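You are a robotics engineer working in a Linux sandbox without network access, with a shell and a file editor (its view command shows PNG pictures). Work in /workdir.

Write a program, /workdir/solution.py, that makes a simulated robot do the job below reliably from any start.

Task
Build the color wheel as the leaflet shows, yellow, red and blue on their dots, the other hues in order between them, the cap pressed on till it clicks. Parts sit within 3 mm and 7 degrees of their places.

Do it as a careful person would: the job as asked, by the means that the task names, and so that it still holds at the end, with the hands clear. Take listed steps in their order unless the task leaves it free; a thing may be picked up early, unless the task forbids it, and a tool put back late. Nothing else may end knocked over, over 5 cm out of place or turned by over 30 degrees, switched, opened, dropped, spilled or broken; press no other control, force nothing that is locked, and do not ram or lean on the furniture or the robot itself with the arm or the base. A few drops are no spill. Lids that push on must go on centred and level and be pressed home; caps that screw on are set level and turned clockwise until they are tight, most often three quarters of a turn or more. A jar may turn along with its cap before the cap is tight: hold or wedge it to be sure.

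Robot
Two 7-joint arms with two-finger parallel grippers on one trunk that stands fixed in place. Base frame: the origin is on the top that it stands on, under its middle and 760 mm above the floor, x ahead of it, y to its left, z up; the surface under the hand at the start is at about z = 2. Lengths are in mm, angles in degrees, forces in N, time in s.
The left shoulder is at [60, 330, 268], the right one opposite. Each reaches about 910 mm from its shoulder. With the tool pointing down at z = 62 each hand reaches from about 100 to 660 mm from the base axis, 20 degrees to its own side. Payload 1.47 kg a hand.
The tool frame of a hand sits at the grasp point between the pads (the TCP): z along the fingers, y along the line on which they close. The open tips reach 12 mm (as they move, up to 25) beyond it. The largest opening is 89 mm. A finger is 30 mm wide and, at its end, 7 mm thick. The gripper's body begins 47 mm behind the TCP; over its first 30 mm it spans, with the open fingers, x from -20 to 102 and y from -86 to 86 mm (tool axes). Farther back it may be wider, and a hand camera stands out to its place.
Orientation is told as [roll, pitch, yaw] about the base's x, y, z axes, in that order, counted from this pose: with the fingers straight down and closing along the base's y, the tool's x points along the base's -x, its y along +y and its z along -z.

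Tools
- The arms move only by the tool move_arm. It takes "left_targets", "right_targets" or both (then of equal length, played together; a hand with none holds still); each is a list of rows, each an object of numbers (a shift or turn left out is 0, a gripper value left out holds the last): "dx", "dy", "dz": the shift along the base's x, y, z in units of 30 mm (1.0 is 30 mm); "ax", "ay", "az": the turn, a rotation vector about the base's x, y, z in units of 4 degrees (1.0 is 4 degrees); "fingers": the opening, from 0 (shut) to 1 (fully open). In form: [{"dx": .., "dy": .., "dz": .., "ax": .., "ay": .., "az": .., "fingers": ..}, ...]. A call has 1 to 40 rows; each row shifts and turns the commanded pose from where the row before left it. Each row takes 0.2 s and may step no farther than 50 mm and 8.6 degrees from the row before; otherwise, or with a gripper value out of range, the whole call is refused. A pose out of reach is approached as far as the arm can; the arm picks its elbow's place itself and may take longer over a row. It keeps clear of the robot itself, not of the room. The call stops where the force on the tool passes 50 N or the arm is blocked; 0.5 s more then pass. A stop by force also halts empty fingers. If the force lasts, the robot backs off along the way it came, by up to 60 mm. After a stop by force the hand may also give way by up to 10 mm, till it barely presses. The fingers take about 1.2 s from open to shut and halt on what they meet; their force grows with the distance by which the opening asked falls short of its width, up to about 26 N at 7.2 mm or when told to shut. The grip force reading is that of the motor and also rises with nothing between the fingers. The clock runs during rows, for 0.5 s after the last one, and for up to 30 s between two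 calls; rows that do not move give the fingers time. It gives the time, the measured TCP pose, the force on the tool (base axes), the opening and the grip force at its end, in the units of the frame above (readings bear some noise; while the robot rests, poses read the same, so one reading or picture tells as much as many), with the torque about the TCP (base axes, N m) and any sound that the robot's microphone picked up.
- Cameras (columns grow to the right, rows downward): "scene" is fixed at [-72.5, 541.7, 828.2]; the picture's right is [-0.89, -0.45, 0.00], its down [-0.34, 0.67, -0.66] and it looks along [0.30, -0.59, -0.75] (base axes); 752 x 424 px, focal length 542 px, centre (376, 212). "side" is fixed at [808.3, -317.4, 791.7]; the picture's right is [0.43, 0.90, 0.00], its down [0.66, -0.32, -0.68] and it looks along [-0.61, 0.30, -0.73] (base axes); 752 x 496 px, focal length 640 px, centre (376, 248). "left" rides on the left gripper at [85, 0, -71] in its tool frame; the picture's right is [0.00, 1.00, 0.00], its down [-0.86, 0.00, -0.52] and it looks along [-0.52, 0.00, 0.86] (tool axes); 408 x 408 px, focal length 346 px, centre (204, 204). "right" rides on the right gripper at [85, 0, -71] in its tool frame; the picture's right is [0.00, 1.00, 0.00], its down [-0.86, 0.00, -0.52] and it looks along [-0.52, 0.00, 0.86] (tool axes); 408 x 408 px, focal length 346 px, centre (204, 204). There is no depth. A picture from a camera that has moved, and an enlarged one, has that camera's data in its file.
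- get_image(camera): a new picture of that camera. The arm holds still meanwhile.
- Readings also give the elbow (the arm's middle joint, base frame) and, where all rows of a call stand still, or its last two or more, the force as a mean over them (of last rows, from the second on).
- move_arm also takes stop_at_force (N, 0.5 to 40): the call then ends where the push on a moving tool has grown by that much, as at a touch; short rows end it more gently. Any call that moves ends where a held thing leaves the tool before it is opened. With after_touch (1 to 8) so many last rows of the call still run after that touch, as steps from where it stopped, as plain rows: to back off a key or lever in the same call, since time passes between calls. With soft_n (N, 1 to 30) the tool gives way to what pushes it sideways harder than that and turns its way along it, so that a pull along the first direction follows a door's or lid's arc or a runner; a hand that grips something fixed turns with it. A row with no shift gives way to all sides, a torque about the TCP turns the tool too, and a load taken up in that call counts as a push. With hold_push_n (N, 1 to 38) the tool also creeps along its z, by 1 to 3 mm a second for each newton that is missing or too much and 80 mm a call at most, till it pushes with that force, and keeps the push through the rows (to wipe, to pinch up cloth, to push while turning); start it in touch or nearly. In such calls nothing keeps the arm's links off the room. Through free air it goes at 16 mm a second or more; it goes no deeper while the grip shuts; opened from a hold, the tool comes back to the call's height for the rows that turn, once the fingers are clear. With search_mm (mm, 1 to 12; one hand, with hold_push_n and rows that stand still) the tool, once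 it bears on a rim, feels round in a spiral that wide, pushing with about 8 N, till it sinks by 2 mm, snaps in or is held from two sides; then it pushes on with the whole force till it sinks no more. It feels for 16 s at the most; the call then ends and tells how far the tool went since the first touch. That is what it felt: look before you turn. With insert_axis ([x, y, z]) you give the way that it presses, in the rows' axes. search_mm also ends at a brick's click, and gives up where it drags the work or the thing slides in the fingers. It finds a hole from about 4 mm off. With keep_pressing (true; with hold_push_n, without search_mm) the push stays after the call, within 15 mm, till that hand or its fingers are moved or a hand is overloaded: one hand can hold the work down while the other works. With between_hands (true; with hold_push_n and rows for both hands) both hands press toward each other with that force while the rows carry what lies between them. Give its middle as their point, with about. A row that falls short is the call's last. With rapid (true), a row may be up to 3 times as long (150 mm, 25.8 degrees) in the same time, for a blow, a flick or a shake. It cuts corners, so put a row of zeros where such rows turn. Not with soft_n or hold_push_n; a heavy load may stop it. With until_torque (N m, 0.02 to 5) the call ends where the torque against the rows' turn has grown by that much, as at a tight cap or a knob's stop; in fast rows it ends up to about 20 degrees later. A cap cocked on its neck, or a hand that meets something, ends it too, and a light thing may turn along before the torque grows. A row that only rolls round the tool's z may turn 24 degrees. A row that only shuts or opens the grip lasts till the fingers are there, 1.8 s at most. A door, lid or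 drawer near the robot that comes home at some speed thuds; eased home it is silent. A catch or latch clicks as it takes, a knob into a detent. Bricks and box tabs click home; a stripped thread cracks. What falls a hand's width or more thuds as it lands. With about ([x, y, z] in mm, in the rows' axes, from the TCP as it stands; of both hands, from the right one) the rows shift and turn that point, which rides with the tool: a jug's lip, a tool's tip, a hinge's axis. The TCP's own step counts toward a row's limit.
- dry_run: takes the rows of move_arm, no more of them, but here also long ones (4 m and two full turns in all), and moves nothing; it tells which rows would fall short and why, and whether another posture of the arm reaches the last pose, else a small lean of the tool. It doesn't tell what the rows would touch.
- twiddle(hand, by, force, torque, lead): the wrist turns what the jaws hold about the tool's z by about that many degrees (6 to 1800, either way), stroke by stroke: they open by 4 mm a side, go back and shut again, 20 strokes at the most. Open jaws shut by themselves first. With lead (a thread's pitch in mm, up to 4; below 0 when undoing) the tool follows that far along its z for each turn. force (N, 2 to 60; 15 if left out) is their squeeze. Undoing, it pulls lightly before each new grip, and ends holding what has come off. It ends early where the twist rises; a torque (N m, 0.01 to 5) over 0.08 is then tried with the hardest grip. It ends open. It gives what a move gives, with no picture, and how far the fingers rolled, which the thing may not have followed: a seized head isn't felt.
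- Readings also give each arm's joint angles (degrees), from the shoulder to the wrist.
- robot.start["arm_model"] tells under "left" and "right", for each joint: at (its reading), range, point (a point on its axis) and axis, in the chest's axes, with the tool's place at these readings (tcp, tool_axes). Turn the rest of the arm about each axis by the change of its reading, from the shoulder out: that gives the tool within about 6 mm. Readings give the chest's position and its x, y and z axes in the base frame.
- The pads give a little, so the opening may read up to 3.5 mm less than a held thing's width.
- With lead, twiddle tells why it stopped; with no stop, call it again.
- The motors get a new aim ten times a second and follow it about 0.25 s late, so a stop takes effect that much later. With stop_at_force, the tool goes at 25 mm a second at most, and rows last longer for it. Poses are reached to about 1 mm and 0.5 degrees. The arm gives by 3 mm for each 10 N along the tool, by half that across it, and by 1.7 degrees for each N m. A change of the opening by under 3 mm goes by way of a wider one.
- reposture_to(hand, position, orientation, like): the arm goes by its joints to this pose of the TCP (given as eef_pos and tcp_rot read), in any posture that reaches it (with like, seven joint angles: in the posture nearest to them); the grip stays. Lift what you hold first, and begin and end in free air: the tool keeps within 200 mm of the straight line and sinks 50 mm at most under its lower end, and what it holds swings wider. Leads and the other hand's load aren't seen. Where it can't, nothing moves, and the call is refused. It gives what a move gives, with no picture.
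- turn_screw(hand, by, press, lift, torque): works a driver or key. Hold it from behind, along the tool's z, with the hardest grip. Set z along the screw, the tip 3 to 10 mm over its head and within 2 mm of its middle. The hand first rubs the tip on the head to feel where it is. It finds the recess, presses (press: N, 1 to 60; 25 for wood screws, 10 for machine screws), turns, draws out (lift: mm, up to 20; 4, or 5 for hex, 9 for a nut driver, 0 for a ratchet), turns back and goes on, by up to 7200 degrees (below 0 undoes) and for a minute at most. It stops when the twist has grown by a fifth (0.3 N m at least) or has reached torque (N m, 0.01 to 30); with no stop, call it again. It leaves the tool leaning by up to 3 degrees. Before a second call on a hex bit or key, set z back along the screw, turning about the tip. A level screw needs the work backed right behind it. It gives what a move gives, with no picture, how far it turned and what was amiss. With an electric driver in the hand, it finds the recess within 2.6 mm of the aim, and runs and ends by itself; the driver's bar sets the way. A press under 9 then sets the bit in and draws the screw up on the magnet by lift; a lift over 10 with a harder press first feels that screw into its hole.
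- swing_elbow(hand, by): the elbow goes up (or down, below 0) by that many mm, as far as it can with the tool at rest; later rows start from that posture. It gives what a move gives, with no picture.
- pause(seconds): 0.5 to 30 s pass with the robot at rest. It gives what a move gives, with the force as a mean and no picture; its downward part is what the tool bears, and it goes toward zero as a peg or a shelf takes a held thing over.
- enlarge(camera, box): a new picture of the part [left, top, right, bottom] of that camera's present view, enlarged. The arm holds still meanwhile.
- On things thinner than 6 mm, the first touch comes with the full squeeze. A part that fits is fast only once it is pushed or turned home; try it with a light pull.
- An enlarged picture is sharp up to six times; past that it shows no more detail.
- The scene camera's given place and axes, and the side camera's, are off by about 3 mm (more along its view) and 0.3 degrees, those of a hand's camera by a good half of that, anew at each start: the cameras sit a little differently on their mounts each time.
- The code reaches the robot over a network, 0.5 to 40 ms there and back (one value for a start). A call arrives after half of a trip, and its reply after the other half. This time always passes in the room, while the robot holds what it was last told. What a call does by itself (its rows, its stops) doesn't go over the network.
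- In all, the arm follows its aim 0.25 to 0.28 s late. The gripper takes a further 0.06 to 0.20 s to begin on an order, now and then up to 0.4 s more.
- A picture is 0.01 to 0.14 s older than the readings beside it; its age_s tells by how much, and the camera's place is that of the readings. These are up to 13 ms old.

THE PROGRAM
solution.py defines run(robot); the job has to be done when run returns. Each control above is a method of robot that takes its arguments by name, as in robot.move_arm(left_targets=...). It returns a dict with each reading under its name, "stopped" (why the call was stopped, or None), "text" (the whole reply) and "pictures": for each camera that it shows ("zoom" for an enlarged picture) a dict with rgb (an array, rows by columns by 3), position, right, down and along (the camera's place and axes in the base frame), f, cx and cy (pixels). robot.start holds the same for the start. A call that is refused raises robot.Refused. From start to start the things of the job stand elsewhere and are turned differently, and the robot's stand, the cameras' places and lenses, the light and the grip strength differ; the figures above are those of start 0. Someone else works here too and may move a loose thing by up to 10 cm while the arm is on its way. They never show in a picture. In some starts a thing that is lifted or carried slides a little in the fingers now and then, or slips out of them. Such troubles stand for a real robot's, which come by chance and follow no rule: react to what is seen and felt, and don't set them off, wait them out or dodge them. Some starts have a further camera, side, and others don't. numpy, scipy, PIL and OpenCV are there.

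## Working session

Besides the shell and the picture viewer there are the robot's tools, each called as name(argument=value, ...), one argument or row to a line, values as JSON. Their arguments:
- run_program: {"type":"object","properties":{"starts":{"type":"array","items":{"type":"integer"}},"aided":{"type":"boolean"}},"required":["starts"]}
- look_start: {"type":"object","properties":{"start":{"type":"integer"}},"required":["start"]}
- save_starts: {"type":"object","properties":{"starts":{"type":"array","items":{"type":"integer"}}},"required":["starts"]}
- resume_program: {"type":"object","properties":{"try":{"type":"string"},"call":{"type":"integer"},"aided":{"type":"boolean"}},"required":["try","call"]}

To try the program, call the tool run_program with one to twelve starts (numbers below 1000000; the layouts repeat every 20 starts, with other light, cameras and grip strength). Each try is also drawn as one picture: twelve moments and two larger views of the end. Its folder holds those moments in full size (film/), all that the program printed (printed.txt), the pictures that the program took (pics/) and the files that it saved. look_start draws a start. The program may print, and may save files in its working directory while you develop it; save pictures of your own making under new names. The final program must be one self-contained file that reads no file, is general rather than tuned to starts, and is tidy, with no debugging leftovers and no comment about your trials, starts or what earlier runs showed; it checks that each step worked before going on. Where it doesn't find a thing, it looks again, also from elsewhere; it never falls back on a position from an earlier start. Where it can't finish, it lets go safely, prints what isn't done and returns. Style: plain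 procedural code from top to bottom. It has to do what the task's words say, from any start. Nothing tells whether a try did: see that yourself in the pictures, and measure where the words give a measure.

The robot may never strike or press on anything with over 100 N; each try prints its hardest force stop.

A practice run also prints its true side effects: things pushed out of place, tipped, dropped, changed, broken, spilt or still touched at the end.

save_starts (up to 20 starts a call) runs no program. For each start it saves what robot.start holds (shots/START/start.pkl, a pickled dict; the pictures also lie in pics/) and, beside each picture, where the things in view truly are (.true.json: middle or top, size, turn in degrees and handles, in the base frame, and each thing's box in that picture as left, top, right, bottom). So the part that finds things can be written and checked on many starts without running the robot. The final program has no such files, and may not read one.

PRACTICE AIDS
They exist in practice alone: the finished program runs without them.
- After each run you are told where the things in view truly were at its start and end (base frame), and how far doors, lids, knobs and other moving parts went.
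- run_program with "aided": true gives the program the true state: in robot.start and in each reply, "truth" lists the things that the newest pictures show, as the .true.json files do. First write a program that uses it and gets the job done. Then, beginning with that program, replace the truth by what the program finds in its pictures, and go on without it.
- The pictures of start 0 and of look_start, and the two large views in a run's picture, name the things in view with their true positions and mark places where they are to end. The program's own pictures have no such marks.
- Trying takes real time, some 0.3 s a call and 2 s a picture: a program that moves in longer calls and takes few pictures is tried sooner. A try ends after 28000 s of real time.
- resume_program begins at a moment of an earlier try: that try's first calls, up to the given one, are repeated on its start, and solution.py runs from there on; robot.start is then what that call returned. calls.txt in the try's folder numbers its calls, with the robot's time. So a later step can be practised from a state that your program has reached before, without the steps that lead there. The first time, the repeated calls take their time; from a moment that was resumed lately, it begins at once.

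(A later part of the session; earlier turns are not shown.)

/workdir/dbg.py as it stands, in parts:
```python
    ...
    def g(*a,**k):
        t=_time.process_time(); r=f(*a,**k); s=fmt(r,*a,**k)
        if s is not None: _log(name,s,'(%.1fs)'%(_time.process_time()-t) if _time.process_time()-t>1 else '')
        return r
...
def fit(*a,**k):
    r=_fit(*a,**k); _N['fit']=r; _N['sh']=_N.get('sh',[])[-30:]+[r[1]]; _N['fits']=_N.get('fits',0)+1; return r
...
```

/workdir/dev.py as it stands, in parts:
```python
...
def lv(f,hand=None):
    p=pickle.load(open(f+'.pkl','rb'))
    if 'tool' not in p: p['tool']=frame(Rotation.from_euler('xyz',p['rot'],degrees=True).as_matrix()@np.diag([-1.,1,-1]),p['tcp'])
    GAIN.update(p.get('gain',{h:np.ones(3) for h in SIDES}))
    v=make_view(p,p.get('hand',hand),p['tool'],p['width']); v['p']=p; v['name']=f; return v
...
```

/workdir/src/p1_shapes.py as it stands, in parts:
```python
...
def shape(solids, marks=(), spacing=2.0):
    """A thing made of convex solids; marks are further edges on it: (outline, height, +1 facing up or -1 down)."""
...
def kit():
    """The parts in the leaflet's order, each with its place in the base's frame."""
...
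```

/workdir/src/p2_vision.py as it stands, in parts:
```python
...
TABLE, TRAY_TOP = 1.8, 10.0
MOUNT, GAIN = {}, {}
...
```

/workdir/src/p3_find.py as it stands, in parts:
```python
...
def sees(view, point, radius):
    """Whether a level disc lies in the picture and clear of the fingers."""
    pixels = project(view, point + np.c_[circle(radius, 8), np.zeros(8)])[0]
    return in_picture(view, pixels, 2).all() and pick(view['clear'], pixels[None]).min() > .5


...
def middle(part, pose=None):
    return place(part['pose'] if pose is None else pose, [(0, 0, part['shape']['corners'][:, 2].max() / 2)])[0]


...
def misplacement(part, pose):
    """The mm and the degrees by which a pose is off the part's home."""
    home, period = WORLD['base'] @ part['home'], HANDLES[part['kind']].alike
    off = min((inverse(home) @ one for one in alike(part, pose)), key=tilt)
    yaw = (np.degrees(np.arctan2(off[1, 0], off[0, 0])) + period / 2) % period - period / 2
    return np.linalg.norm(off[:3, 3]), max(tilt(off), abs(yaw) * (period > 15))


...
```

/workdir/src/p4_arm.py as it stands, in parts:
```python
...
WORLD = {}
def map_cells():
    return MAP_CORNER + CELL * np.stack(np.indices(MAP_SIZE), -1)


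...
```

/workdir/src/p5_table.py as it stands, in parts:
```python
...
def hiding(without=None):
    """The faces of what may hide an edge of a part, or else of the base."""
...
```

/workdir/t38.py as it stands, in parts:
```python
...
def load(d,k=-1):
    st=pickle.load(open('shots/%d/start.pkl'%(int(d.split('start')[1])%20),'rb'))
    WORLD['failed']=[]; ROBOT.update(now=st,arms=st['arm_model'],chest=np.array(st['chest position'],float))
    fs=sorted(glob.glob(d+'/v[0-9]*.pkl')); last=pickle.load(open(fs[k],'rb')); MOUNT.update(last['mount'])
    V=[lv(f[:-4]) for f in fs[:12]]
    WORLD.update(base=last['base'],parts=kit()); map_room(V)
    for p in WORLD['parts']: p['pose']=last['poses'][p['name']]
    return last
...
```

```bash
cd /workdir; cat src/p1_shapes.py; cat dev.py; cat dbg.py; cat sv.py; cat ed.py; cat build.py
```

```text
# ---------------------------------------------------------------- shapes of the kit

def circle(radius, sides=24, phase=0.0):
    angle = np.radians(phase + np.arange(sides) * 360 / sides)
    return radius * np.c_[np.cos(angle), np.sin(angle)]


def mirrored(half):
    """A counterclockwise outline from its half at positive y."""
    return np.array(half + [(x, -y) for x, y in half[::-1] if y], float)


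def solid(outline, *levels):
    """The corners of a convex solid: an outline at several heights, each drawn in by some mm."""
    side = unit(np.roll(outline, -1, 0) - outline)
    inward = np.c_[-side[:, 1], side[:, 0]]
    before = np.roll(inward, 1, 0)
    mitre = (inward + before) / (1 + (inward * before).sum(1, keepdims=True))
    return np.concatenate([np.c_[outline + inset * mitre, np.full(len(outline), z)] for z, inset in levels])


def box(xs, ys, zs):
    return np.array(list(itertools.product(xs, ys, zs)), float)


def faces(corners):
    return np.unique(ConvexHull(corners).equations.round(4), axis=0)


def edge_samples(start, end, normal_a, normal_b, spacing):
    """Rows of: point, piece of edge, and the normals of the two faces that meet there."""
    count = max(1, round(np.linalg.norm(end - start) / spacing))
    piece = (end - start) / count
    return [np.r_[start + (i + .5) * piece, piece, normal_a, normal_b] for i in range(count)]


def shape(solids, marks=(), spacing=2.0):
    """A thing made of convex solids; marks are further edges on it: (outline, height, +1 facing up or -1 down)."""
    rows, sharp = [], []
    for corners in solids:
        hull = ConvexHull(corners)
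        for i, j in zip(np.repeat(np.arange(len(hull.simplices)), 3), hull.neighbors.ravel()):
            a, b = hull.equations[i, :3], hull.equations[j, :3]
            if i < j and a @ b < .9995:
                start, end = corners[np.intersect1d(hull.simplices[i], hull.simplices[j])]
                samples = edge_samples(start, end, a, b, spacing)
                rows += samples
                sharp += [a @ b < .5] * len(samples)
    for outline, z, facing in marks:
        rim = np.c_[outline, np.full(len(outline), z)]
        for start, end in zip(rim, np.roll(rim, 1, 0)):
            samples = edge_samples(start, end, (0, 0, facing), (0, 0, facing), spacing)
            rows += samples
            sharp += [True] * len(samples)
    corners = np.concatenate(solids)
    return {'edges': np.array(rows).reshape(-1, 4, 3), 'sharp': np.array(sharp), 'solids': solids,
            'faces': [faces(s) for s in solids], 'corners': corners[ConvexHull(corners).vertices]}


def plate(half):
    return solid(mirrored(half), (0, 1), (1, 0), (8.2, 0), (8.9, .7))


# A part's frame: z up from its bottom, through its knob or hole; x outward once it is in the wheel.
FLOOR, RIM, PIN_TOP, INNER, OUTER = 18.0, 23.1, 66.0, 30.1, 67.2
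RIM_OUTLINE = circle(89.8 / np.cos(np.radians(15)), 12, 15)
BASE_BODY = solid(RIM_OUTLINE, (0, 0), (RIM, 0))
ROUND_KNOB = solid(circle(6.1), (8, 0), (24.3, 0), (25, .7))
SQUARE_KNOB = solid(mirrored([(5.75, 5.75), (-5.75, 5.75)]), (8, 0), (21.6, 0), (22.3, .7))
TILE = plate([(14.95, 20.1), (-14.95, 12.1)])
BLADE = mirrored([(61, .1), (8, 6.15)])
SHAPES = {
    'center': shape([plate([(18.5, 13.0), (5.4, 35.7), (-4.4, 41.2), (-18.95, 16.05)]), ROUND_KNOB]),
    'round tile': shape([TILE, ROUND_KNOB]),
    'square tile': shape([TILE, SQUARE_KNOB]),
    'collar': shape([solid(circle(8.45), (.4, 0), (23.6, 0))], [(circle(4.4), 23.7, 1), (circle(4.4), .3, -1)]),
    'pointer': shape([solid(circle(10.8), (.2, 0), (10.8, 0))] + [solid(s * BLADE, (4.3, 0), (6.7, 0)) for s in (1, -1)]),
    'cap': shape([solid(circle(8), (0, 0), (12.1, 0), (15.1, 1.4))], [(circle(6.6), 15.1, 1), (circle(4.2), -.01, -1)]),
}
BASE = shape([solid(circle(3.85), (RIM, 0), (PIN_TOP - 2, 0), (PIN_TOP, 2))],
             [(RIM_OUTLINE, RIM, 1), (circle(9.5), RIM - .2, 1)]
             + [(circle(9.4, 16) + r * way, FLOOR + .2, 1) for way in circle(1, 3) for r in (INNER, OUTER)], 3.5)
TRAY = shape([box((-89.7, 89.7), (-112.7, 112.7), (-8, 0))], spacing=5)

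# Hue, its spread, least and most saturation; for a gray, +1 if it is lighter than what is round it and -1 if darker.
Paint = collections.namedtuple('Paint', 'hue spread least most shade', defaults=(2, 0))
BROWN, BLACK, WHITE = Paint(25, 8, .27, .75), Paint(0, 999, -1, .3, -1), Paint(0, 999, -1, .3, 1)
# Clockwise round the wheel from the yellow dot.
PAINTS = {'yellow': Paint(54.5, 9, .5), 'amber': Paint(39, 7.5, .58), 'orange': Paint(23, 6, .58),
          'vermilion': Paint(11.5, 5, .55), 'red': Paint(0, 7, .48), 'magenta': Paint(331, 15, .4),
          'violet': Paint(274, 16, .3), 'indigo': Paint(245, 13, .3), 'blue': Paint(220, 12, .42),
          'teal': Paint(181, 18, .36), 'green': Paint(128, 22, .36), 'lime': Paint(84, 16, .48)}
# The base's red, green and blue, as shares of their mean.
WOOD = np.array([1.17, 1.06, .77])


def new_part(name, kind, paint, home):
    return {'name': name, 'kind': kind, 'shape': SHAPES[kind], 'paint': paint, 'home': home, 'pose': None,
            'views': [], 'done': False, 'on_pin': not home[:2, 3].any()}


def kit():
    """The parts in the leaflet's order, each with its place in the base's frame."""
    def pocket(hue, radius):
        return turn(z=-30 * list(PAINTS).index(hue)) @ shift(radius, 0, FLOOR)

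    primaries, secondaries = ['blue', 'red', 'yellow'], ['green', 'violet', 'orange']
    tertiaries = ['lime', 'teal', 'indigo', 'magenta', 'vermilion', 'amber']
    return ([new_part(hue + ' center piece', 'center', PAINTS[hue], pocket(hue, INNER)) for hue in primaries]
            + [new_part(hue + ' tile', 'round tile', PAINTS[hue], pocket(hue, OUTER)) for hue in primaries + secondaries]
            + [new_part(hue + ' tile', 'square tile', PAINTS[hue], pocket(hue, OUTER)) for hue in tertiaries]
            + [new_part('collar', 'collar', BROWN, shift(z=RIM)),
               new_part('pointer', 'pointer', BLACK, shift(z=RIM + 24)),
               new_part('cap', 'cap', WHITE, shift(z=RIM + 35))])


import pickle,glob,time,sys,os
_src=''.join(open(f).read() for f in sorted(glob.glob('/workdir/src/p*.py')))
exec(compile(_src,'solution','exec'))
np.set_printoptions(suppress=True,linewidth=200,precision=2)
def lv(f,hand=None):
    p=pickle.load(open(f+'.pkl','rb'))
    if 'tool' not in p: p['tool']=frame(Rotation.from_euler('xyz',p['rot'],degrees=True).as_matrix()@np.diag([-1.,1,-1]),p['tcp'])
    GAIN.update(p.get('gain',{h:np.ones(3) for h in SIDES}))
    v=make_view(p,p.get('hand',hand),p['tool'],p['width']); v['p']=p; v['name']=f; return v
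def draw(view,items,zoom=1,crop=None,others=()):
    im=np.ascontiguousarray((255*np.clip(view['rgb'],0,1)**.7).astype(np.uint8)[:,:,::-1]); o=np.zeros(2)
    if crop is not None:
        c,d=project(view,[crop[0]]); h=max(8,int(crop[1]*view['f']/d[0])); o=c[0].round()-h; zoom=crop[2]/(2*h)
        im=cv2.warpAffine(im,np.array([[zoom,0,(-o[0]+.5)*zoom-.5],[0,zoom,(-o[1]+.5)*zoom-.5]]),(crop[2],crop[2]),flags=cv2.INTER_CUBIC)
    elif zoom!=1: im=cv2.resize(im,None,fx=zoom,fy=zoom,interpolation=cv2.INTER_CUBIC)
    for form,pose in items:
        P,_,_,ol=visible_edges(view,form,pose,others)
        for u,k in zip(project(view,P)[0],ol): cv2.circle(im,tuple((((u-o+.5)*zoom-.5)*8).round().astype(int)),7,(255,255,255) if k else (255,255,0),-1,cv2.LINE_AA,3)
    return im
def tile_up(ims,cols,out='/workdir/v/a.png'):
    H=max(i.shape[0] for i in ims);W_=max(i.shape[1] for i in ims); m=np.zeros((-(-len(ims)//cols)*H,cols*W_,3),np.uint8)
    for k,i in enumerate(ims): m[k//cols*H:k//cols*H+i.shape[0],k%cols*W_:k%cols*W_+i.shape[1]]=i
    cv2.imwrite(out,m)
def label(im,s): cv2.putText(im,str(s),(3,13),0,.42,(0,255,255),1); return im
def true_pose(t): return shift(t['centre'][0],t['centre'][1],t['centre'][2]-t['size'][2]/2)@turn(z=t['yaw']+90)
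def lrun(d,ids=None):
    fs=sorted(glob.glob(d+'/v[0-9]*.pkl')); last=pickle.load(open(fs[-1],'rb')); MOUNT.update(last['mount'])
    if abs(MOUNT['left'][0,3])<20:
        if not os.path.exists(d+'/mount.pkl'):
            for f in fs[:12]: p=pickle.load(open(f,'rb')); MOUNT[p['hand']]=inverse(p['tool'])@camera_given(p)
            b=calibrate([lv(f[:-4]) for f in fs[:18]],last['base']); pickle.dump((dict(MOUNT),b),open(d+'/mount.pkl','wb'))
        MOUNT.update(pickle.load(open(d+'/mount.pkl','rb'))[0])
    return [lv(f[:-4]) for f in fs if ids is None or int(f[-7:-4]) in ids]
MOUNT.update({h:frame(np.array([(0, 1, 0), (-.8554, 0, -.518), (-.518, 0, .8554)]).T, (85, 0, -71)) for h in SIDES}); LENS=MOUNT['left'].copy()

# ======== development only
import pickle as _pk, time as _time, functools as _ft
np.set_printoptions(suppress=True,linewidth=250,precision=1)
_N={'v':0,'c':0}; _LOG=open('log.txt','w')
def _log(*a):
    print('[%d %.0f]'%(_N['c'],ROBOT['now']['t'] if 'now' in ROBOT else 0),*a,file=_LOG,flush=True)
_call=call
def call(control,**k):
    try: r=_call(control,**k)
    except Exception as e: _log('   ! refused',control,str(e)[:80],np.round(k.get('position',0)),np.round(k.get('like',0))); raise
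    if control!='dry_run': _N['c']+=1
    if r.get('truth'): _N['truth']=r['truth']
    odd=[l[:150] for l in r['text'].split('\n') if not l.startswith('stopped') and any(w in l for w in ('reach','sound','heard','short','click','thud','search','sank','sunk'))]
    st=r.get('stopped') or ''
    if (st and 'as much as was asked' not in st) or odd or _N.get('all'): _log('   !',control,st[:110],odd,_N.get('all') and [(h,reading(h,'eef_pos'),reading(h,'contact_force')) for h in SIDES if HELD[h]],_N.get('all') and [x for x in r if x[:4] not in ('left','righ')])
    return r
_mv=make_view
def make_view(picture,hand,tl,width):
    v=_mv(picture,hand,tl,width); _N['v']+=1; v['id']=_N['v']
    p=dict(picture,hand=hand,tool=tl,width=width,truth=_N.get('truth'),mount=dict(MOUNT),gain=dict(GAIN),call=_N['c'],held=HELD[hand] and HELD[hand]['held'],base=WORLD.get('base'),poses={q['name']:q['pose'] for q in WORLD['parts']})
    _pk.dump(p,open('v%03d.pkl'%_N['v'],'wb')); return v
def _wrap(name,fmt):
    if name not in globals(): return
    f=globals()[name]
    @_ft.wraps(f)
    def g(*a,**k):
        t=_time.process_time(); r=f(*a,**k); s=fmt(r,*a,**k)
        if s is not None: _log(name,s,'(%.1fs)'%(_time.process_time()-t) if _time.process_time()-t>1 else '')
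        return r
    globals()[name]=g
def _p(T): return None if T is None else '%s y%.1f t%.1f'%(T[:3,3].round(1),np.degrees(np.arctan2(T[1,0],T[0,0])),tilt(T))
_wrap('travel',lambda r,h,goal,*a,**k: None if r and abs(reading(h,'joint angles')[2])<25 else '%s %s to %s at %s q %s want %s'%(h,r,_p(goal),_p(tool(h)),reading(h,'joint angles').round(),postures(h,goal[None])[0][0].round()))
_wrap('look',lambda r,h,P,d,*a,**k: '%s %s %s -> %s'%(h,np.round(P),d,r and r['id']))
_wrap('calibrate',lambda r,v,p:'%s share %.2f L %s R %s'%(_p(r),fit(v,BASE,r,None,[.1]*6,(1,))[1],MOUNT['left'][:3,3].round(1),MOUNT['right'][:3,3].round(1)))

_wrap('map_room',lambda r,v:'trays %s'%[_p(t) for t in WORLD['trays']])
def _tr(part):
    t=[t for t in _N.get('truth') or [] if t['name']==part['name']]
    return 'true %s y%s t%s'%(t[0]['centre'],(t[0]['yaw']+270)%360-180,t[0].get('tilt')) if t else ''
_wrap('inspect',lambda r,p,*g:'%s %.2f %s mid %s v%s %s'%(p['name'],r[0],_p(r[1]),r[1] is not None and middle(p,r[1]).round(1),[v['id'] for v in r[2]],_tr(p)))
_wrap('plan',lambda r,p:'NONE' if r is None else '%s %s %s lean %.0f pitch %.0f c%s rest %s'%(p['name'],r[0],'PLATE'*(r[2]!=p['kind']),tilt(r[1]@r[3]@DOWN),tilt(r[3]@DOWN),place(inverse(r[3]),[(0,0,16)])[0].round(),_p(r[4])))
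_wrap('support',lambda r,v,p,pose,*a:'%.2f v%s %s'%(r,[x['id'] for x in v],_p(pose)) if len(v)==1 and p['paint'] else None)
_wrap('feel',lambda r,h,g,*a:None if HELD[h] or r<1 else 'short %.1f F%s'%(r,reading(h,'contact_force')))
_wrap('take_hold',lambda r,h,p,g:'%s w%.1f'%(r,reading(h,'width')))
_mh=measure_held; _fit=fit
def fit(*a,**k):
    r=_fit(*a,**k); _N['fit']=r; _N['sh']=_N.get('sh',[])[-30:]+[r[1]]; _N['fits']=_N.get('fits',0)+1; return r
def measure_held(hand,part):
    b=part['held'].copy(); n=_N.get('fits',0); r=_mh(hand,part); T=shift(z=20)
    _log('held v%d'%_N['v'],r,'w%.1f'%reading(hand,'width'),'s%s n%d'%(np.round(100*np.array(_N['sh'][n-_N['fits']:][1:4:2])).astype(int),_N['fits']-n),'moved',twist(inverse(T)@part['held']@inverse(b)@T).round(1),'off',twist(inverse(WORLD['base']@part['home'])@carried(hand)).round(1)); return r
_wrap('base_in_place',lambda r,h,p:'%s %.2f %s'%(r,_N['fit'][1],twist(inverse(WORLD['base'])@_N['fit'][0]).round(1)))
_wrap('follow_base',lambda r,h:'%s %.2f'%(_p(WORLD['base']),_N['fit'][1]))
_wrap('locate',lambda r,p:'%s %.1f mm %.1f deg %s'%(p['name'],*misplacement(p,p['pose']),twist(inverse(WORLD['base']@p['home'])@p['pose']).round(1)[:5] if misplacement(p,p['pose'])[0]<20 else ''))
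_wrap('hover',lambda r,h,p,t:None if r is not None else 'NONE gap %s'%[clearance(obstacles(),(x@inverse(p['held']))[None],HANDLES[p['kind']].width+6).round(1) for x,_ in t[:3]])
_wrap('lower',lambda r,h,t,*a:'high %.1f off %s F%s'%(r,twist(inverse(t)@carried(h))[[0,1,5]],reading(h,'contact_force')))
_wrap('onto_pin',lambda r,h,t,m:'%s high %.1f'%(r,carried(h)[2,3]-t[2,3]))
_wrap('peck',lambda r,*a:None if r else 'False')
_wrap('put_aside',lambda r,h,p,*t:_p(p['pose']))
_wrap('resurvey',lambda r:'')
_wrap('note_parts',lambda r,v:'missing %s'%[p['name'] for p in WORLD['parts'] if p['pose'] is None])
_wrap('install',lambda r,p:'DONE '+p['name'])
_wrap('press',lambda r,h,f:'%s F%s z%.1f'%(clicked(),reading(h,'contact_force'),tool(h)[2,3]))
_wrap('press_cap',lambda r,p:repr(ROBOT['sounds']))
_wrap('swivel',lambda r,h,p:'')
_wrap('balance',lambda r,*a:str({h:g.round(2).tolist() for h,g in GAIN.items()}))
_wrap('review',lambda r:'astray %s '%[p['name'] for p in r]+' '.join('%.1f/%.0f'%misplacement(p,p['pose']) for p in WORLD['parts'] if p['done'])+' s%s'%np.round(100*np.array(_N['st'][-sum(p['done'] for p in WORLD['parts']):])).astype(int))
_st=settle
def settle(*a,**k):
    r=_st(*a,**k); _N['st']=_N.get('st',[])[-30:]+[r[1]]; return r
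# sv.py run part ids... : draw views (ids with a trailing + get the part's pose known then)
from dev import *
ims=[]
for a in sys.argv[1:]:
    if 'start' in a: d='runs/'+a; continue
    if not a[0].isdigit(): name=a.replace('_',' '); continue
    i=int(a.rstrip('+')); v=lv(d+'/v%03d'%i); MOUNT.update(v['p']['mount']); items=[]
    if a.endswith('+'):
        part=[p for p in kit() if p['name']==name][0]; pose=v['p']['poses'][name]
        if pose is None and v['p'].get('held') is not None: pose=v['p']['tool']@v['p']['held']
        items=[(part['shape'],pose)] if pose is not None else []
    ims.append(label(cv2.resize(draw(v,items),(408,408)),'%d'%i))
tile_up(ims,4)
def sub(f,a,b):
    s=open('/workdir/src/'+f).read(); assert s.count(a)==1,(f,a,s.count(a)); open('/workdir/src/'+f,'w').write(s.replace(a,b))
def fn(f,name,new):
    import re
    s=open('/workdir/src/'+f).read(); m=re.search(r'^def %s\(.*?(?=\n\n\n|\n*\Z)'%name,s,re.S|re.M); assert m,name
    open('/workdir/src/'+f,'w').write(s[:m.start()]+new.strip('\n')+s[m.end():] if new.strip() else s[:m.start()]+s[m.end():].lstrip('\n'))
import glob,sys
s=''.join(open(f).read() for f in sorted(glob.glob('/workdir/src/p*.py'))).rstrip()+'\n'
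for f in sys.argv[1:]: s+=open(f).read()
open('/workdir/solution.py','w').write(s); compile(s,'s','exec'); print(len(s.split('\n')),'lines')
```

```bash
cd /workdir; cat t48.py | head -70; cat t54.py; cat an2.py; cat ends.py; ls runs | tail -30; du -sh runs; df -h . | tail -1
```

```text
# offline check of the finders on the sunny data: python t48.py mode starts...
from t47 import *
from t38 import load,_p,part_of
from multiprocessing import Pool
LAY=pickle.load(open('v/layouts.pkl','rb'))
def err(part,pose,true):
    if pose is None: return 999,999
    d=np.linalg.norm(middle(part,pose)-middle(part,true)); off=min((inverse(true)@o for o in alike(part,pose)),key=tilt); per=HANDLES[part['kind']].alike
    yaw=(np.degrees(np.arctan2(off[1,0],off[0,0]))+per/2)%per-per/2
    return d,max(tilt(off),abs(yaw)*(per>15))
def rundir(s): return [d for d in ('runs/029_start%d'%s,'runs/024_start%d'%s,'runs/022_start%d'%s,'runs/020_start%d'%s) if os.path.exists(d+'/v018.pkl')][0]
def setup(s):
    d=rundir(s); st=pickle.load(open('shots/%d/start.pkl'%(s%20),'rb'))
    WORLD.update(failed=[],parts=kit()); ROBOT.update(now=st,arms=st['arm_model'],chest=np.array(st['chest position'],float))
    p=pickle.load(open(d+'/v019.pkl','rb')); MOUNT.update(p['mount']); WORLD['base']=p['base']
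    V=[lv(d+'/v%03d'%i) for i in range(1,19)]
    balance(V,WORLD['base']); G=dict(GAIN); map_room(V[:12]); WORLD['views']=V[:12]
    return d,V,G
def lg(d,i,G):
    p=pickle.load(open(d+'/v%03d.pkl'%i,'rb')); GAIN.update(G); v=make_view(p,p['hand'],p['tool'],p['width']); v['p']=p; v['name']='%03d'%i; return v
def true(s,name):
    T=LAY[s%20][name]; return None if T is None else np.array(T)
def base_test(s):
    d,V,G=setup(s); b=WORLD['base']; W=[lv(d+'/v%03d'%i) for i in range(1,19)]
    for v in W[:12]: MOUNT[v['hand']]=inverse(v['tool'])@camera_given(v['p'])
    g=find_base(W[:12]); sh=[fit([v],BASE,g,None,(5,5,2,.5,.5,4),(6,4,3,2,1.5,1,1))[1] for v in W[12:]]
    return '%d base off %s shares %s gain %s trays %d'%(s,twist(inverse(b)@g).round(0)[[0,1,5]],np.round(sh,2),[x.round(2).tolist() for x in G.values()],len(WORLD['trays']))
def survey_test(s,which=slice(None)):
    d,V,G=setup(s); out=[]
    for part in WORLD['parts'][which]:
        T=true(s,part['name']); found=[(sh,p) for sh,p in sightings(V[:12],part) if sh>.2 and not taken(part,p)][:4]
        part['pose']=found[0][1] if found else None
        if T is None: continue
        e=[err(part,p,T) for _,p in found]; k=[i for i,x in enumerate(e) if x[0]<12]
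        if k!=[0] or e[0][0]>4 or e[0][1]>12 or found[0][0]<.4 or part['on_pin']: out.append('%s %s'%(part['name'].replace(' center piece','C').replace(' tile',''),'MISS%s'%[round(float(f[0]),2) for f in found] if not k else '%s%.2f(%.0f/%.0f)%s'%('#%d '%k[0] if k[0] else '',found[k[0]][0],*e[k[0]],[round(float(f[0]),2) for i,f in enumerate(found[:2]) if i!=k[0]] or '')))
    return '%d: '%s+'; '.join(out)
def pin_test(s): return survey_test(s,slice(-3,None))
def big_test(s): return survey_test(s,slice(0,15))
def close_test(s):
    d,V,G=setup(s); out=[]; rng=np.random.default_rng(s)
    for part in WORLD['parts']: part['pose']=true(s,part['name'])
    for part in WORLD['parts'][:3]+WORLD['parts'][-3:]:
        T=part['pose']; C=[lg(d,i,G) for i in ids(s,part['name'])]; others=hiding(part); r=[]
        for pair in ([C[0],C[1]],[C[0],C[2]]):
            guess=shift(*rng.normal(0,1.5,3))@T@turn(z=rng.normal(0,4))
            sh,p=rated(part,*settle(pair,part,guess,others=others)); f=[x for x in sightings(pair,part,middle(part,T),80,others) if not taken(part,x[1])]
            e=err(part,p,T); e2=err(part,f[0][1],T) if f else (99,99)
            r.append('%.0f%s|%s'%(100*sh,'(%.1f/%.0f)'%e if e[0]>1.2 or e[1]>3 else '','%.0f%s'%(100*f[0][0],'(%.0f/%.0f)'%e2 if e2[0]>1.5 or e2[1]>4 else '') if f else '-'))
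        out.append('%s %s'%(part['name'][:3],' '.join(r)))
    return '%d: '%s+'; '.join(out)
if __name__=='__main__':
    f=globals()[sys.argv[1]+'_test']; SS=[int(a) for a in sys.argv[2:]] or S
    with Pool(2) as P:
        for r in P.imap(f,SS): print(r,flush=True)
# true and false shares under different orientation gates
from t48 import *
import dev
def sh_test(s):
    d,V,G=setup(s); rng=np.random.default_rng(s); out={}
    for p in WORLD['parts']: p['pose']=true(s,p['name'])
    for name in ('yellow center piece','collar','pointer','cap'):
        part=part_of(name); T=part['pose']; C=[lg(d,i,G) for i in ids(s,name)[:2]]; others=hiding(part); W=[v for v in V[:12] if sees(v,middle(part),8)]
        F=[shift(*(rng.uniform(14,45)*circle(1,1,rng.uniform(0,360))[0]),0)@T@turn(z=rng.uniform(0,360)) for _ in range(25)]
        for k in KS:
            dev.KA,dev.KB=k
            for tag,views in (('c',C),('s',W)):
                f=[settle(views,part,x,(3,2,1.5,1),others) for x in F]; f=[x[1] for x in f if err(part,x[0],T)[0]>10]
                out[name[:3],tag,k]=(settle(views,part,T,others=others)[1],max(f))
    for k in KS:
        dev.KA,dev.KB=k; out['base','c',k]=(np.median([fit([v],BASE,WORLD['base'],None,(5,5,2,.5,.5,4),(3,2,1.5,1,1))[1] for v in V[12:]]),np.median([fit([v],BASE,shift(30,20)@WORLD['base'],None,(5,5,2,.5,.5,4),(3,2,1.5,1,1))[1] for v in V[12:]]))
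    return out
KS=[(1,0),(1.6,1.6),(2,2.6),(1.5,2.2)]
if __name__=='__main__':
    with Pool(2) as P: R=P.map(sh_test,S)
    for key in R[0]:
        a=100*np.array([r[key] for r in R]); print(key,'true min %.0f med %.0f | false med %.0f max %.0f'%(a[:,0].min(),np.median(a[:,0]),np.median(a[:,1]),a[:,1].max()))
# an2.py run: one line per part that needed more than a plain go
import sys,re,glob
for d in sorted(glob.glob('runs/%s*'%sys.argv[1]),key=lambda s:int(s.split('start')[1])):
    L=[l.rstrip() for l in open(d+'/log.txt') if '] look' not in l]
    print('==',d[5:],L[-1].split(']')[0][1:],' '.join(open(d+'/printed.txt').read().split('\n')[-3:])[:90])
    ev=[]; out=[]; low=[]
    for l in L:
        w=l.split('] ',1)[1].strip(); t=w.split()
        if t[0]=='inspect':
            s=float(re.search(r' (-?\d\.\d\d) ',w)[1]); ev.append('i%.0f'%(100*s))
        elif t[0]=='plan': ev.append('P'+('plate' if 'PLATE' in w else '')+('' if 'rest None' in w else '>rest'))
        elif t[0]=='take_hold' and t[1]=='False': ev.append('MISS'+t[2])
        elif t[0]=='held' and t[2]=='False': ev.append('UNSEEN(%s,%s)'%(t[1],t[3]))
        elif t[0]=='held':
            m=list(map(float,re.search(r'moved \[(.*?)\]',w)[1].split()))
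            if max(map(abs,m[:3]))>2 or max(map(abs,m[3:]))>4: ev.append('SLID(%s %s)'%(t[1],' '.join('%.0f'%x for x in m)))
        elif t[0]=='lower': ev.append('.')
        elif t[0]=='base_in_place' and t[1]=='False': ev.append('BASE?%s'%t[2])
        elif t[0] in ('follow_base','resurvey','put_aside','peck','hover','press_cap','swivel','travel'): ev.append(t[0].upper())
        elif t[0]=='onto_pin' and t[1]=='False': ev.append('PIN')
        elif t[0]=='!' and 'snap' not in w: ev.append('!'+('ref' if 'refused' in w else w[2:70]))
        elif t[0] in ('install','review','note_parts'):
            s=' '.join(ev).replace('. ','.'); ev=[]
            sc=[int(x) for x in re.findall(r'\bi(\d+)',s)]
            if t[0]=='review': 
                if 'astray []' not in w: out.append('   '+w[:60])
            elif t[0]=='note_parts':
                if s or '[]' not in w: out.append('   '+w[11:70]+': '+s)
            elif not re.fullmatch(r'i\d+ P \.{1,4}i\d+',s) or min(sc)<70: out.append('   '+re.sub(r' \(.*','',w[13:])+' @'+l.split()[0][1:]+': '+s)
    if ev: out.append('   END: '+' '.join(ev).replace('. ','.'))
    for o in out: print(o[:int(sys.argv[2]) if len(sys.argv)>2 else 200])
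# last vertical close view of the wheel from each try of a run
from dev import *
ims=[]
for d in sorted(glob.glob('runs/%s*'%sys.argv[1]),key=lambda s:int(s.split('start')[1])):
    for f in sorted(glob.glob(d+'/v[0-9]*.pkl'))[::-1]:
        p=pickle.load(open(f,'rb')); MOUNT.update(p['mount']); v=lv(f[:-4]); c=place(p['base'],[(0,0,RIM)])[0]
        if camera(v)[2,2]<-.96 and sees(v,c,50): break
    ims.append(label(draw(dict(v,rgb=v['rgb']**1.2),[],crop=(c,100,330)),d[5:]+f[-9:-4]))
tile_up(ims,4)
024_start32
024_start33
024_start34
024_start36
024_start38
024_start39
029_start10
029_start103
029_start104
029_start112
029_start114
029_start52
029_start60
029_start63
029_start81
029_start89
029_start90
029_start91
030_start103
030_start112
030_start114
030_start26
030_start32
030_start35
030_start47
030_start52
030_start60
030_start63
030_start89
030_start91
6.6G	runs
/dev/vda        252G  8.7G   73G  11% /
```

```bash
cd /workdir; python an2.py 030 150; python sv.py 030_start35 amber_tile 145 146 163 164 030_start91 200 201 221 222 226 227 230 231
```

```text
== 030_start26 821 1241 The color wheel is built. 
   yellow center piece @210: i95 P MISSw0.0 i92 i92 P .i92
   violet tile @434: i79 P>rest SLID(v87 4 1 1 -2 -5 -2) .PUT_ASIDE i83 P .i95
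   indigo tile @579: i91 P SLID(v126 2 -1 3 0 -1 -0) .i90
== 030_start32 1257 2103 The color wheel is built. 
   red center piece @137: i68 P .i85
   yellow center piece @192: i90 P ....i55 i0
   violet tile @421: i84 P>rest .PUT_ASIDE i66 P .i86
   missing [] (73.3s): i93 P !ref .i38 i0 FOLLOW_BASE
   orange tile @530: RESURVEY i50
   teal tile @610: i90 P !ref SLID(v143 -3 0 3 0 -1 -1) .i88
   vermilion tile @741: i87 P .i65 i0
   review astray ['orange tile', 'vermilion tile'] 0.3/0 1.9/1 
   orange tile @804: i54 i43
   vermilion tile @819: i57 i0
   review astray ['orange tile', 'vermilion tile'] 0.3/0 1.9/1 
   orange tile @840: i59 i46
   vermilion tile @854: i55 i0
   collar @891: i89 P .i69
   missing [] (13.8s): i33 i33 i32 i18 FOLLOW_BASE
   cap @1107: RESURVEY i33 i33 i28 i28 i25 i32 i34 i63 P .i84
   review astray ['orange tile', 'vermilion tile', 'pointer'] 0
   missing [] (13.2s): i51 i46 FOLLOW_BASE
   orange tile @1184: RESURVEY i55
   vermilion tile @1196: i49 i58
   pointer @1230: i65 i42 i42 i37 i42
   review astray ['orange tile', 'amber tile'] 0.3/0 1.9/1 0.4/
   orange tile @1251: i62 i65
   amber tile @1257: i77
== 030_start35 898 1363 The color wheel is built. 
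   yellow center piece @180: i94 P SLID(v38 0 -0 2 -0 0 4) .i80
   red tile @254: i76 P !ref .i86
   indigo tile @514: i90 P !ref ..i88
   amber tile @711: i84 P .i53 i5 FOLLOW_BASE P SLID(v153 -2 -1 -2 1 -4 0) .......PECK .....i63 i0
   collar @809: i68 P>rest .PUT_ASIDE i73 P ...PECK PIN ...PECK !move_arm stopped in row 5 (left hand): it sank and bears again, or i i76
== 030_start47 802 1201 The color wheel is built. 
   red tile @253: i83 P SLID(v55 1 -1 2 -5 -11 -2) .i96
   violet tile @365: i92 P !ref .i97
   orange tile @433: i81 Pplate>rest .PUT_ASIDE i80 P .i97
   indigo tile @542: i90 P SLID(v123 2 0 4 -0 0 -0) .i91
   magenta tile @591: i87 P .......i92
== 030_start52 1028 1650 The color wheel is built. 
   violet tile @393: i77 P>rest .PUT_ASIDE i77 P .i93
   teal tile @506: i89 P !ref .i87
   missing [] (54.8s): i38 i38 i44 i44 i40 i40 FOLLOW_BASE
   pointer @834: RESURVEY i71 P .i75
   missing [] (9.6s): i35 i35 i37 i37 i43 i23 i23 FOLLOW_BASE
   cap @1019: RESURVEY i29 i29 i32 i32 i32 i32 i66 P SLID(v255 0 -0 -0 -0 0 -24) .i82
== 030_start60 783 1188 The color wheel is built. 
   blue center piece @98: i92 P .i69
   yellow tile @297: i93 P ..i69
== 030_start63 1789 3232 The color wheel is built. 
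   missing ['yellow tile'] (69.2s): i85 P .i41 i0 FOLLOW_BASE
   yellow tile @357: RESURVEY i55 i55
   teal tile @557: i90 P BASE?0.93 FOLLOW_BASE .i92
   missing ['amber tile'] (54.1s): i90 P ..i44 i0 FOLLOW_BASE
   amber tile @998: RESURVEY i29
   review astray ['yellow tile', 'amber tile'] 0.7/0 0.4/0 0.4/
   yellow tile @1041: i50 i50 i56 i56 i16
   missing ['amber tile'] (47.0s): i48 i47 FOLLOW_BASE
   amber tile @1116: RESURVEY i34
   review astray ['yellow tile', 'amber tile'] 0.7/0 0.4/0 0.4/
   yellow tile @1161: i59 i50 i58 i58 i40 i40
   missing ['amber tile'] (49.8s): i48 i50 FOLLOW_BASE
   amber tile @1235: RESURVEY i39
   cap @1354: i75 P SLID(v350 -0 0 -0 0 0 24) .i89
   review astray ['yellow tile', 'amber tile'] 0.7/0 0.4/0 0.4/
   yellow tile @1393: i52 i58 i58 i51 i51
   missing ['amber tile'] (19.9s): i44 FOLLOW_BASE
   amber tile @1685: RESURVEY i31 i31
   review astray ['yellow tile', 'amber tile'] 0.7/0 0.4/0 0.4/
   yellow tile @1719: i57 i50 i58 i58
   missing ['amber tile'] (16.8s): i48 i48 FOLLOW_BASE
   amber tile @1789: RESURVEY
== 030_start89 1167 1952 The color wheel is built. 
   missing ['cap'] (97.5s): 
   yellow tile @337: i81 P MISSw0.0 i91 i91 P .i83
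   missing [] (57.0s): i82 P SLID(v179 -3 2 3 -0 -1 -0) ..i34 i34 i24 i31 FOLLOW_BASE
   pointer @1092: RESURVEY i36 i33 i33 i34 i34 i40 i35 i35 i42 i42 i38 i40 i44 i58 FOLLOW_BASE P SWIVEL i77
   cap @1158: i30 i28 i32 i64 P SLID(v279 -1 1 -0 -0 0 25) SLID(v283 0 0 -0 -0 -0 -18) .i83
== 030_start91 1440 2496 The color wheel is built. 
   red center piece @142: i67 P ..i84
   missing [] (94.3s): i93 P .i38 i0 FOLLOW_BASE
   yellow center piece @242: RESURVEY i66
   yellow tile @352: i83 P ..i66
   violet tile @463: i78 P BASE?0.87 FOLLOW_BASE ..i89
   missing ['orange tile'] (80.8s): i91 P BASE?0.82 FOLLOW_BASE .i48 i0 FOLLOW_BASE
   orange tile @580: RESURVEY i61
   missing ['amber tile'] (77.1s): i88 P .i46 i0 FOLLOW_BASE
   amber tile @901: RESURVEY i60 i60
   review astray ['amber tile'] 0.8/1 1.4/0 2.2/1 0.3/0 2.3/2 0
   amber tile @976: i51 i54 i54 P SLID(v233 -2 -0 -1 -1 -3 1) .....i56 i55 i55
   review astray ['amber tile'] 0.8/1 1.4/0 2.2/1 0.3/0 2.3/2 0
   amber tile @997: i64 i23
   collar @1126: i81 P SLID(v252 0 1 -2 -7 -1 -24) .i55 i0 i28 i32 FOLLOW_BASE P BASE?0.96 FOLLOW_BASE SLID(v278 -1 -0 0 -1 1 -25) SLID(v279 1 0 -1 -0
   review astray ['orange tile', 'amber tile'] 0.8/1 1.4/0 2.2/
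   orange tile @1224: i63 i63
   missing ['amber tile'] (17.4s): i39 i27 FOLLOW_BASE
   amber tile @1345: RESURVEY i50
   review astray ['orange tile', 'amber tile'] 0.8/1 1.4/0 2.2/
   orange tile @1366: i63 i60
   missing ['amber tile'] (26.7s): i39 FOLLOW_BASE
   amber tile @1440: RESURVEY i17 i51
== 030_start103 1363 2328 The color wheel is built. 
   red center piece @143: i67 P ..i80
   yellow center piece @189: i94 P .i68
   blue tile @227: i91 P SLID(v51 0 -1 -1 3 -1 7) .i99
   orange tile @410: i93 P .i63 i0
   vermilion tile @590: i88 P .i67
   missing ['amber tile'] (56.4s): i91 P .i45 i0 FOLLOW_BASE
   amber tile @708: RESURVEY i49 i51 i51
   review astray ['orange tile', 'vermilion tile', 'amber tile'
   orange tile @729: i59 i46
   vermilion tile @741: i61 i62
   amber tile @765: i55 i51 i55 i55
   pointer @943: i82 P .i54 i32 i32 i35 i35 FOLLOW_BASE P SWIVEL i65 i37 i37 i36 i36
   missing [] (12.8s): i38 i37 i31 FOLLOW_BASE
   cap @1208: RESURVEY i33 i33 i33 i33 i22 i33 i33 i33 i-10 i67 P SLID(v308 0 0 -0 0 1 6) .i87
   review astray ['orange tile', 'pointer'] 0.3/0 0.8/1 0.6/0 0
   orange tile @1229: i60 i58
   pointer @1235: i72
   review astray ['orange tile', 'amber tile'] 0.3/0 0.8/1 0.6/
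   orange tile @1256: i51 i55
   missing [] (14.2s): i49 i52 i49 i49 FOLLOW_BASE
   amber tile @1363: RESURVEY i42 i46 i46 i44
== 030_start112 943 1454 The color wheel is built. 
   violet tile @389: i83 P>rest .PUT_ASIDE i85 P .i93
   orange tile @436: i92 P !ref .i93
   teal tile @508: i90 P !ref .i95
   missing [] (14.3s): i35 i35 i40 i25 i25 i32 i32 FOLLOW_BASE
   cap @934: RESURVEY i38 i38 i34 i40 i40 i71 P .i88
== 030_start114 941 1464 The color wheel is built. 
   blue center piece @126: i84 P>rest .PUT_ASIDE i93 P .i83
   violet tile @449: i86 P>rest .PUT_ASIDE i91 P ..i84
   collar @846: i67 P>rest .PUT_ASIDE i79 P !ref BASE?0.82 FOLLOW_BASE BASE?0.82 FOLLOW_BASE .i73
   cap @932: i64 i63 P SLID(v201 -0 1 -0 -1 1 -6) .i83
```

View /workdir/v/a.png

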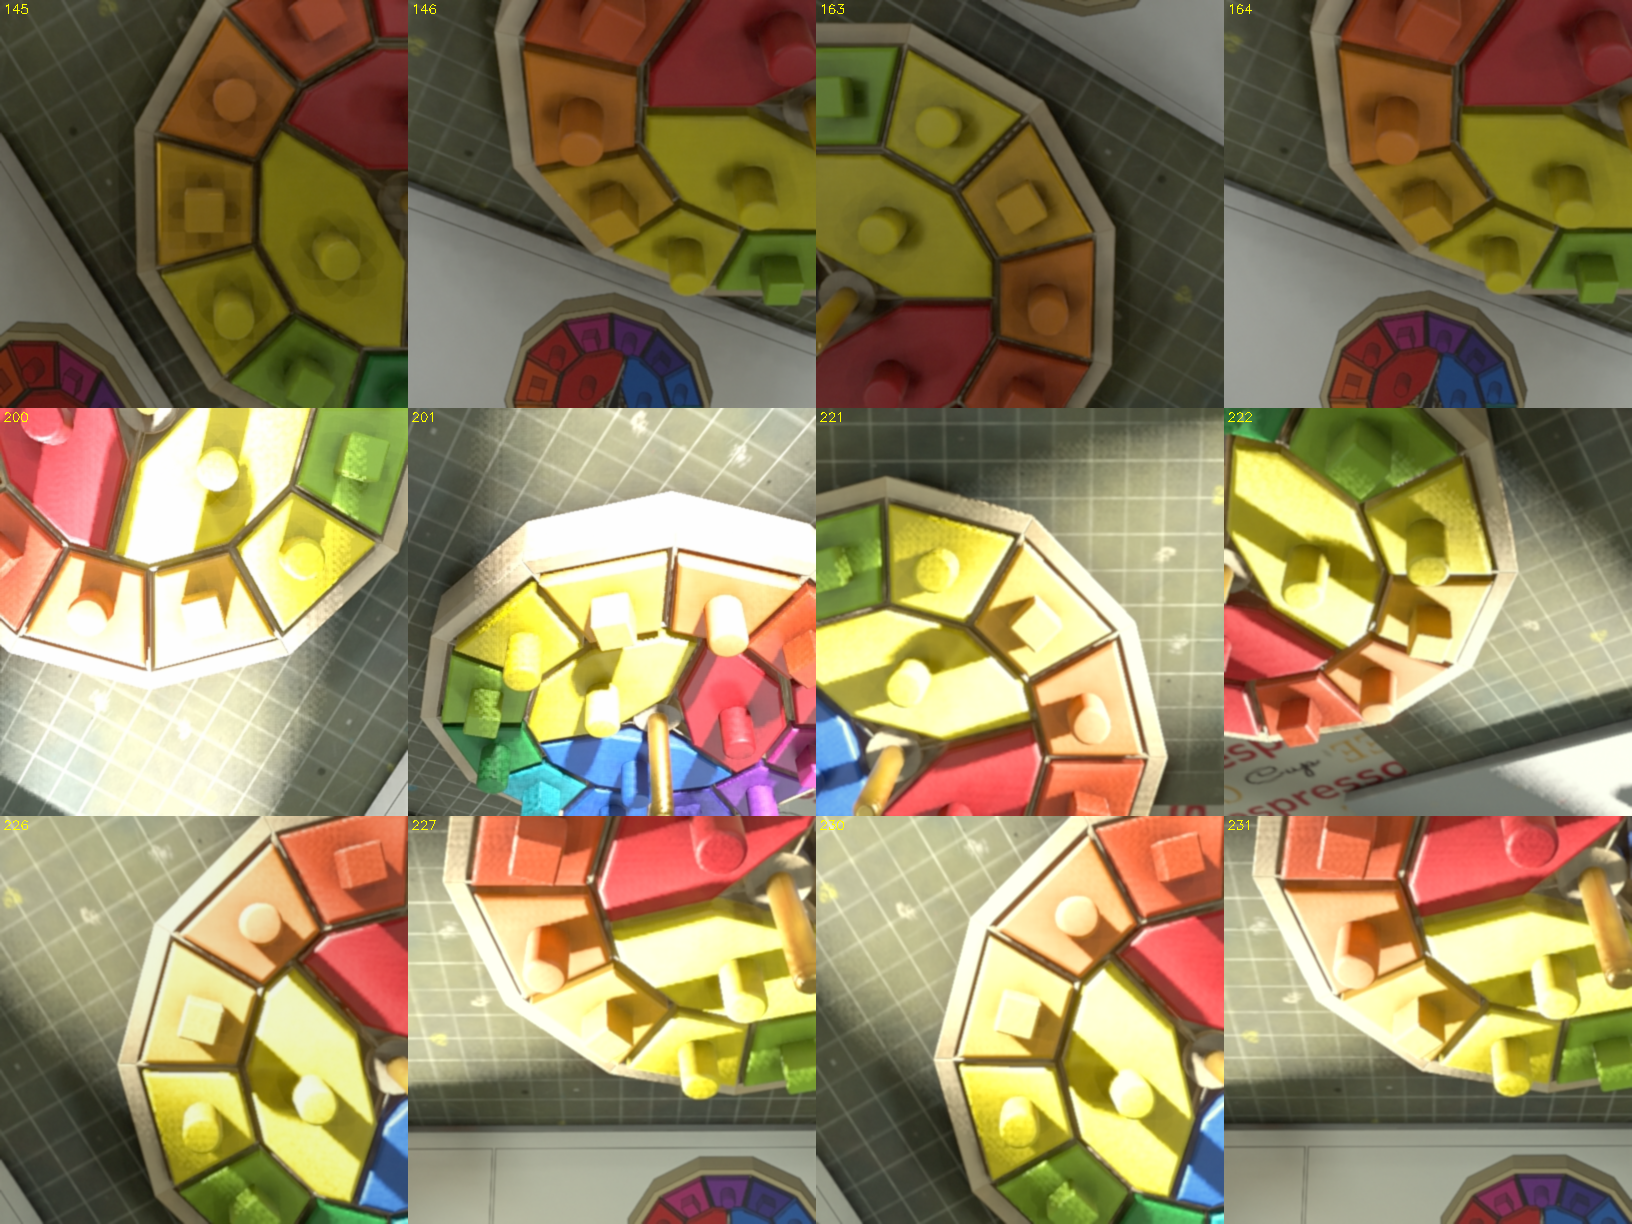

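```bash
cd /workdir; cat > t55.py <<'EOF'
# at-home statistics: filled against empty pockets
from dev import *
import re,dev
from multiprocessing import Pool
def world(d,p):
    s=int(d.split('start')[1]); st=pickle.load(open('shots/%d/start.pkl'%(s%20),'rb'))
    WORLD.update(failed=[],parts=kit(),base=p['base'],room=bare_room_like()); MOUNT.update(p['mount'])
    for q in WORLD['parts']: q['pose']=p['poses'][q['name']]
def bare_room_like(): return np.full(map_cells().shape[:2],TABLE,np.float32)
def cases(d):
    """(name, ids) of the first inspect after each release at home"""
    out=[]; armed=False
    for l in open(d+'/log.txt'):
        w=l.split('] ',1)[1]
        if w.startswith('lower'): armed=True
        if w.startswith('put_aside'): armed=False
        if w.startswith('inspect') and armed:
            m=re.match(r'inspect (.*?) (-?\d\.\d\d) .* v\[(.*?)\]',w); armed=False
            out.append((m[1],[int(x) for x in m[3].split(',')],float(m[2])))
    return out
def knob_form(part):
    return shape(part['shape']['solids'][1:]) if not part['on_pin'] else part['shape']
PLAY=(.5,.5,.3,.3,.3,1)
def stats(views,part):
    home=WORLD['base']@part['home']; others=hiding(part)
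    pa,a=fit(views,part['shape'],home,part['paint'],PLAY,(1.5,1,.7),others)
    pb,b=fit(views,part['shape'],home,None,PLAY,(1.5,1,.7),others)
    k=fit(views,knob_form(part),pb,None,[.01]*6,(1,),others)[1]
    return a,b,k,misplacement(part,pa)[0],misplacement(part,pb)[0]
def one(d):
    R=[]
    for name,ids,sh in cases(d):
        V=[lv(d+'/v%03d'%i) for i in ids]; world(d,V[-1]['p']); names=[q['name'] for q in WORLD['parts']]; k=names.index(name)
        R.append((d[5:],name,'in',ids[0],sh)+stats(V,WORLD['parts'][k]))
        for q in WORLD['parts'][k+1:]:
            if q['pose'] is not None and misplacement(q,q['pose'])[0]<20: continue
            c=middle(q,WORLD['base']@q['home'])
            if all(sees(v,c,18) for v in V) and (not q['on_pin'] or WORLD['parts'][k]['on_pin'] or k>12): R.append((d[5:],q['name'],'out',ids[0],0)+stats(V,q))
    return R
if __name__=='__main__':
    D=sorted(glob.glob('runs/030_*'))+[d for d in sorted(glob.glob('runs/024_*')) if os.path.exists(d+'/v100.pkl')]
    with Pool(2) as P: R=sum(P.map(one,D),[])
    pickle.dump(R,open('v/t55.pkl','wb'))
    for name in [q['name'] for q in kit()]:
        a=np.array([r[4:] for r in R if r[1]==name and r[2]=='in']); b=np.array([r[4:] for r in R if r[1]==name and r[2]=='out']).reshape(-1,6)
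        f=lambda x:'%2.0f/%2.0f'%(100*x.min(),100*np.median(x)); g=lambda x:'%2.0f/%2.0f'%(100*np.median(x),100*x.max()) if len(x) else '  -  '
        print('%-20s n%2d/%2d old %s | paint %s : %s | bare %s : %s | knob %s : %s | off %.1f %.1f'%(name,len(a),len(b),f(a[:,0]),f(a[:,1]),g(b[:,1]),f(a[:,2]),g(b[:,2]),f(a[:,3]),g(b[:,3]),a[:,4].max(),a[:,5].max()))
EOF
time OMP_NUM_THREADS=1 python t55.py
```

```text
blue center piece    n23/ 0 old 69/98 | paint 63/89 :   -   | bare 80/94 :   -   | knob 62/72 :   -   | off 1.1 0.7
red center piece     n23/ 7 old 80/97 | paint 65/89 :  0/ 0 | bare 76/94 : 62/69 | knob 53/75 : 10/15 | off 1.2 1.2
yellow center piece  n23/16 old 38/88 | paint 30/79 : 16/36 | bare 71/94 : 61/70 | knob 58/75 : 12/28 | off 1.0 1.0
blue tile            n23/23 old 76/96 | paint 70/87 :  1/ 3 | bare 81/92 : 57/68 | knob 63/77 : 14/21 | off 1.0 0.9
red tile             n23/23 old 81/95 | paint 52/86 :  0/ 3 | bare 69/92 : 60/72 | knob 45/77 : 11/17 | off 1.1 0.9
yellow tile          n23/23 old 41/91 | paint 34/78 : 13/35 | bare 75/93 : 56/68 | knob 64/78 : 11/18 | off 1.2 1.2
green tile           n23/ 1 old 74/96 | paint 62/87 :  0/ 0 | bare 67/92 : 61/61 | knob 63/81 : 10/10 | off 1.0 1.0
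violet tile          n23/ 4 old 84/94 | paint 77/85 :  0/ 0 | bare 65/91 : 45/49 | knob 39/76 :  9/15 | off 1.2 1.0
orange tile          n23/ 2 old 38/94 | paint 24/86 :  4/ 7 | bare 73/93 : 55/55 | knob 61/78 : 11/11 | off 0.9 0.9
lime tile            n22/69 old 77/92 | paint 63/84 :  0/27 | bare 78/90 : 56/77 | knob 60/72 : 16/27 | off 0.8 0.8
teal tile            n22/69 old 86/92 | paint 77/84 :  0/ 1 | bare 75/90 : 55/75 | knob 46/71 : 14/29 | off 0.9 0.9
indigo tile          n22/69 old 85/90 | paint 76/82 :  0/ 4 | bare 64/90 : 56/78 | knob 53/71 : 15/28 | off 0.9 0.9
magenta tile         n22/69 old 78/94 | paint 66/84 :  0/ 7 | bare 66/89 : 56/71 | knob 59/70 : 13/26 | off 1.4 1.1
vermilion tile       n22/69 old 65/91 | paint 46/81 :  0/18 | bare 70/88 : 55/77 | knob 57/68 : 14/28 | off 1.1 1.1
amber tile           n24/69 old 44/79 | paint 20/72 : 10/38 | bare 72/89 : 55/75 | knob 62/68 : 14/24 | off 1.1 0.8
collar               n24/ 0 old 40/76 | paint  1/47 :   -   | bare 13/82 :   -   | knob 11/82 :   -   | off 0.9 0.7
pointer              n21/24 old 34/80 | paint  4/58 :  3/10 | bare 22/79 : 21/26 | knob 21/80 : 20/25 | off 1.5 1.3
cap                  n21/45 old 82/88 | paint 63/73 :  7/15 | bare 77/86 : 26/48 | knob 74/85 : 26/43 | off 1.0 1.0
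real	0m59.695s
user	1m46.031s
sys	0m4.968s
```

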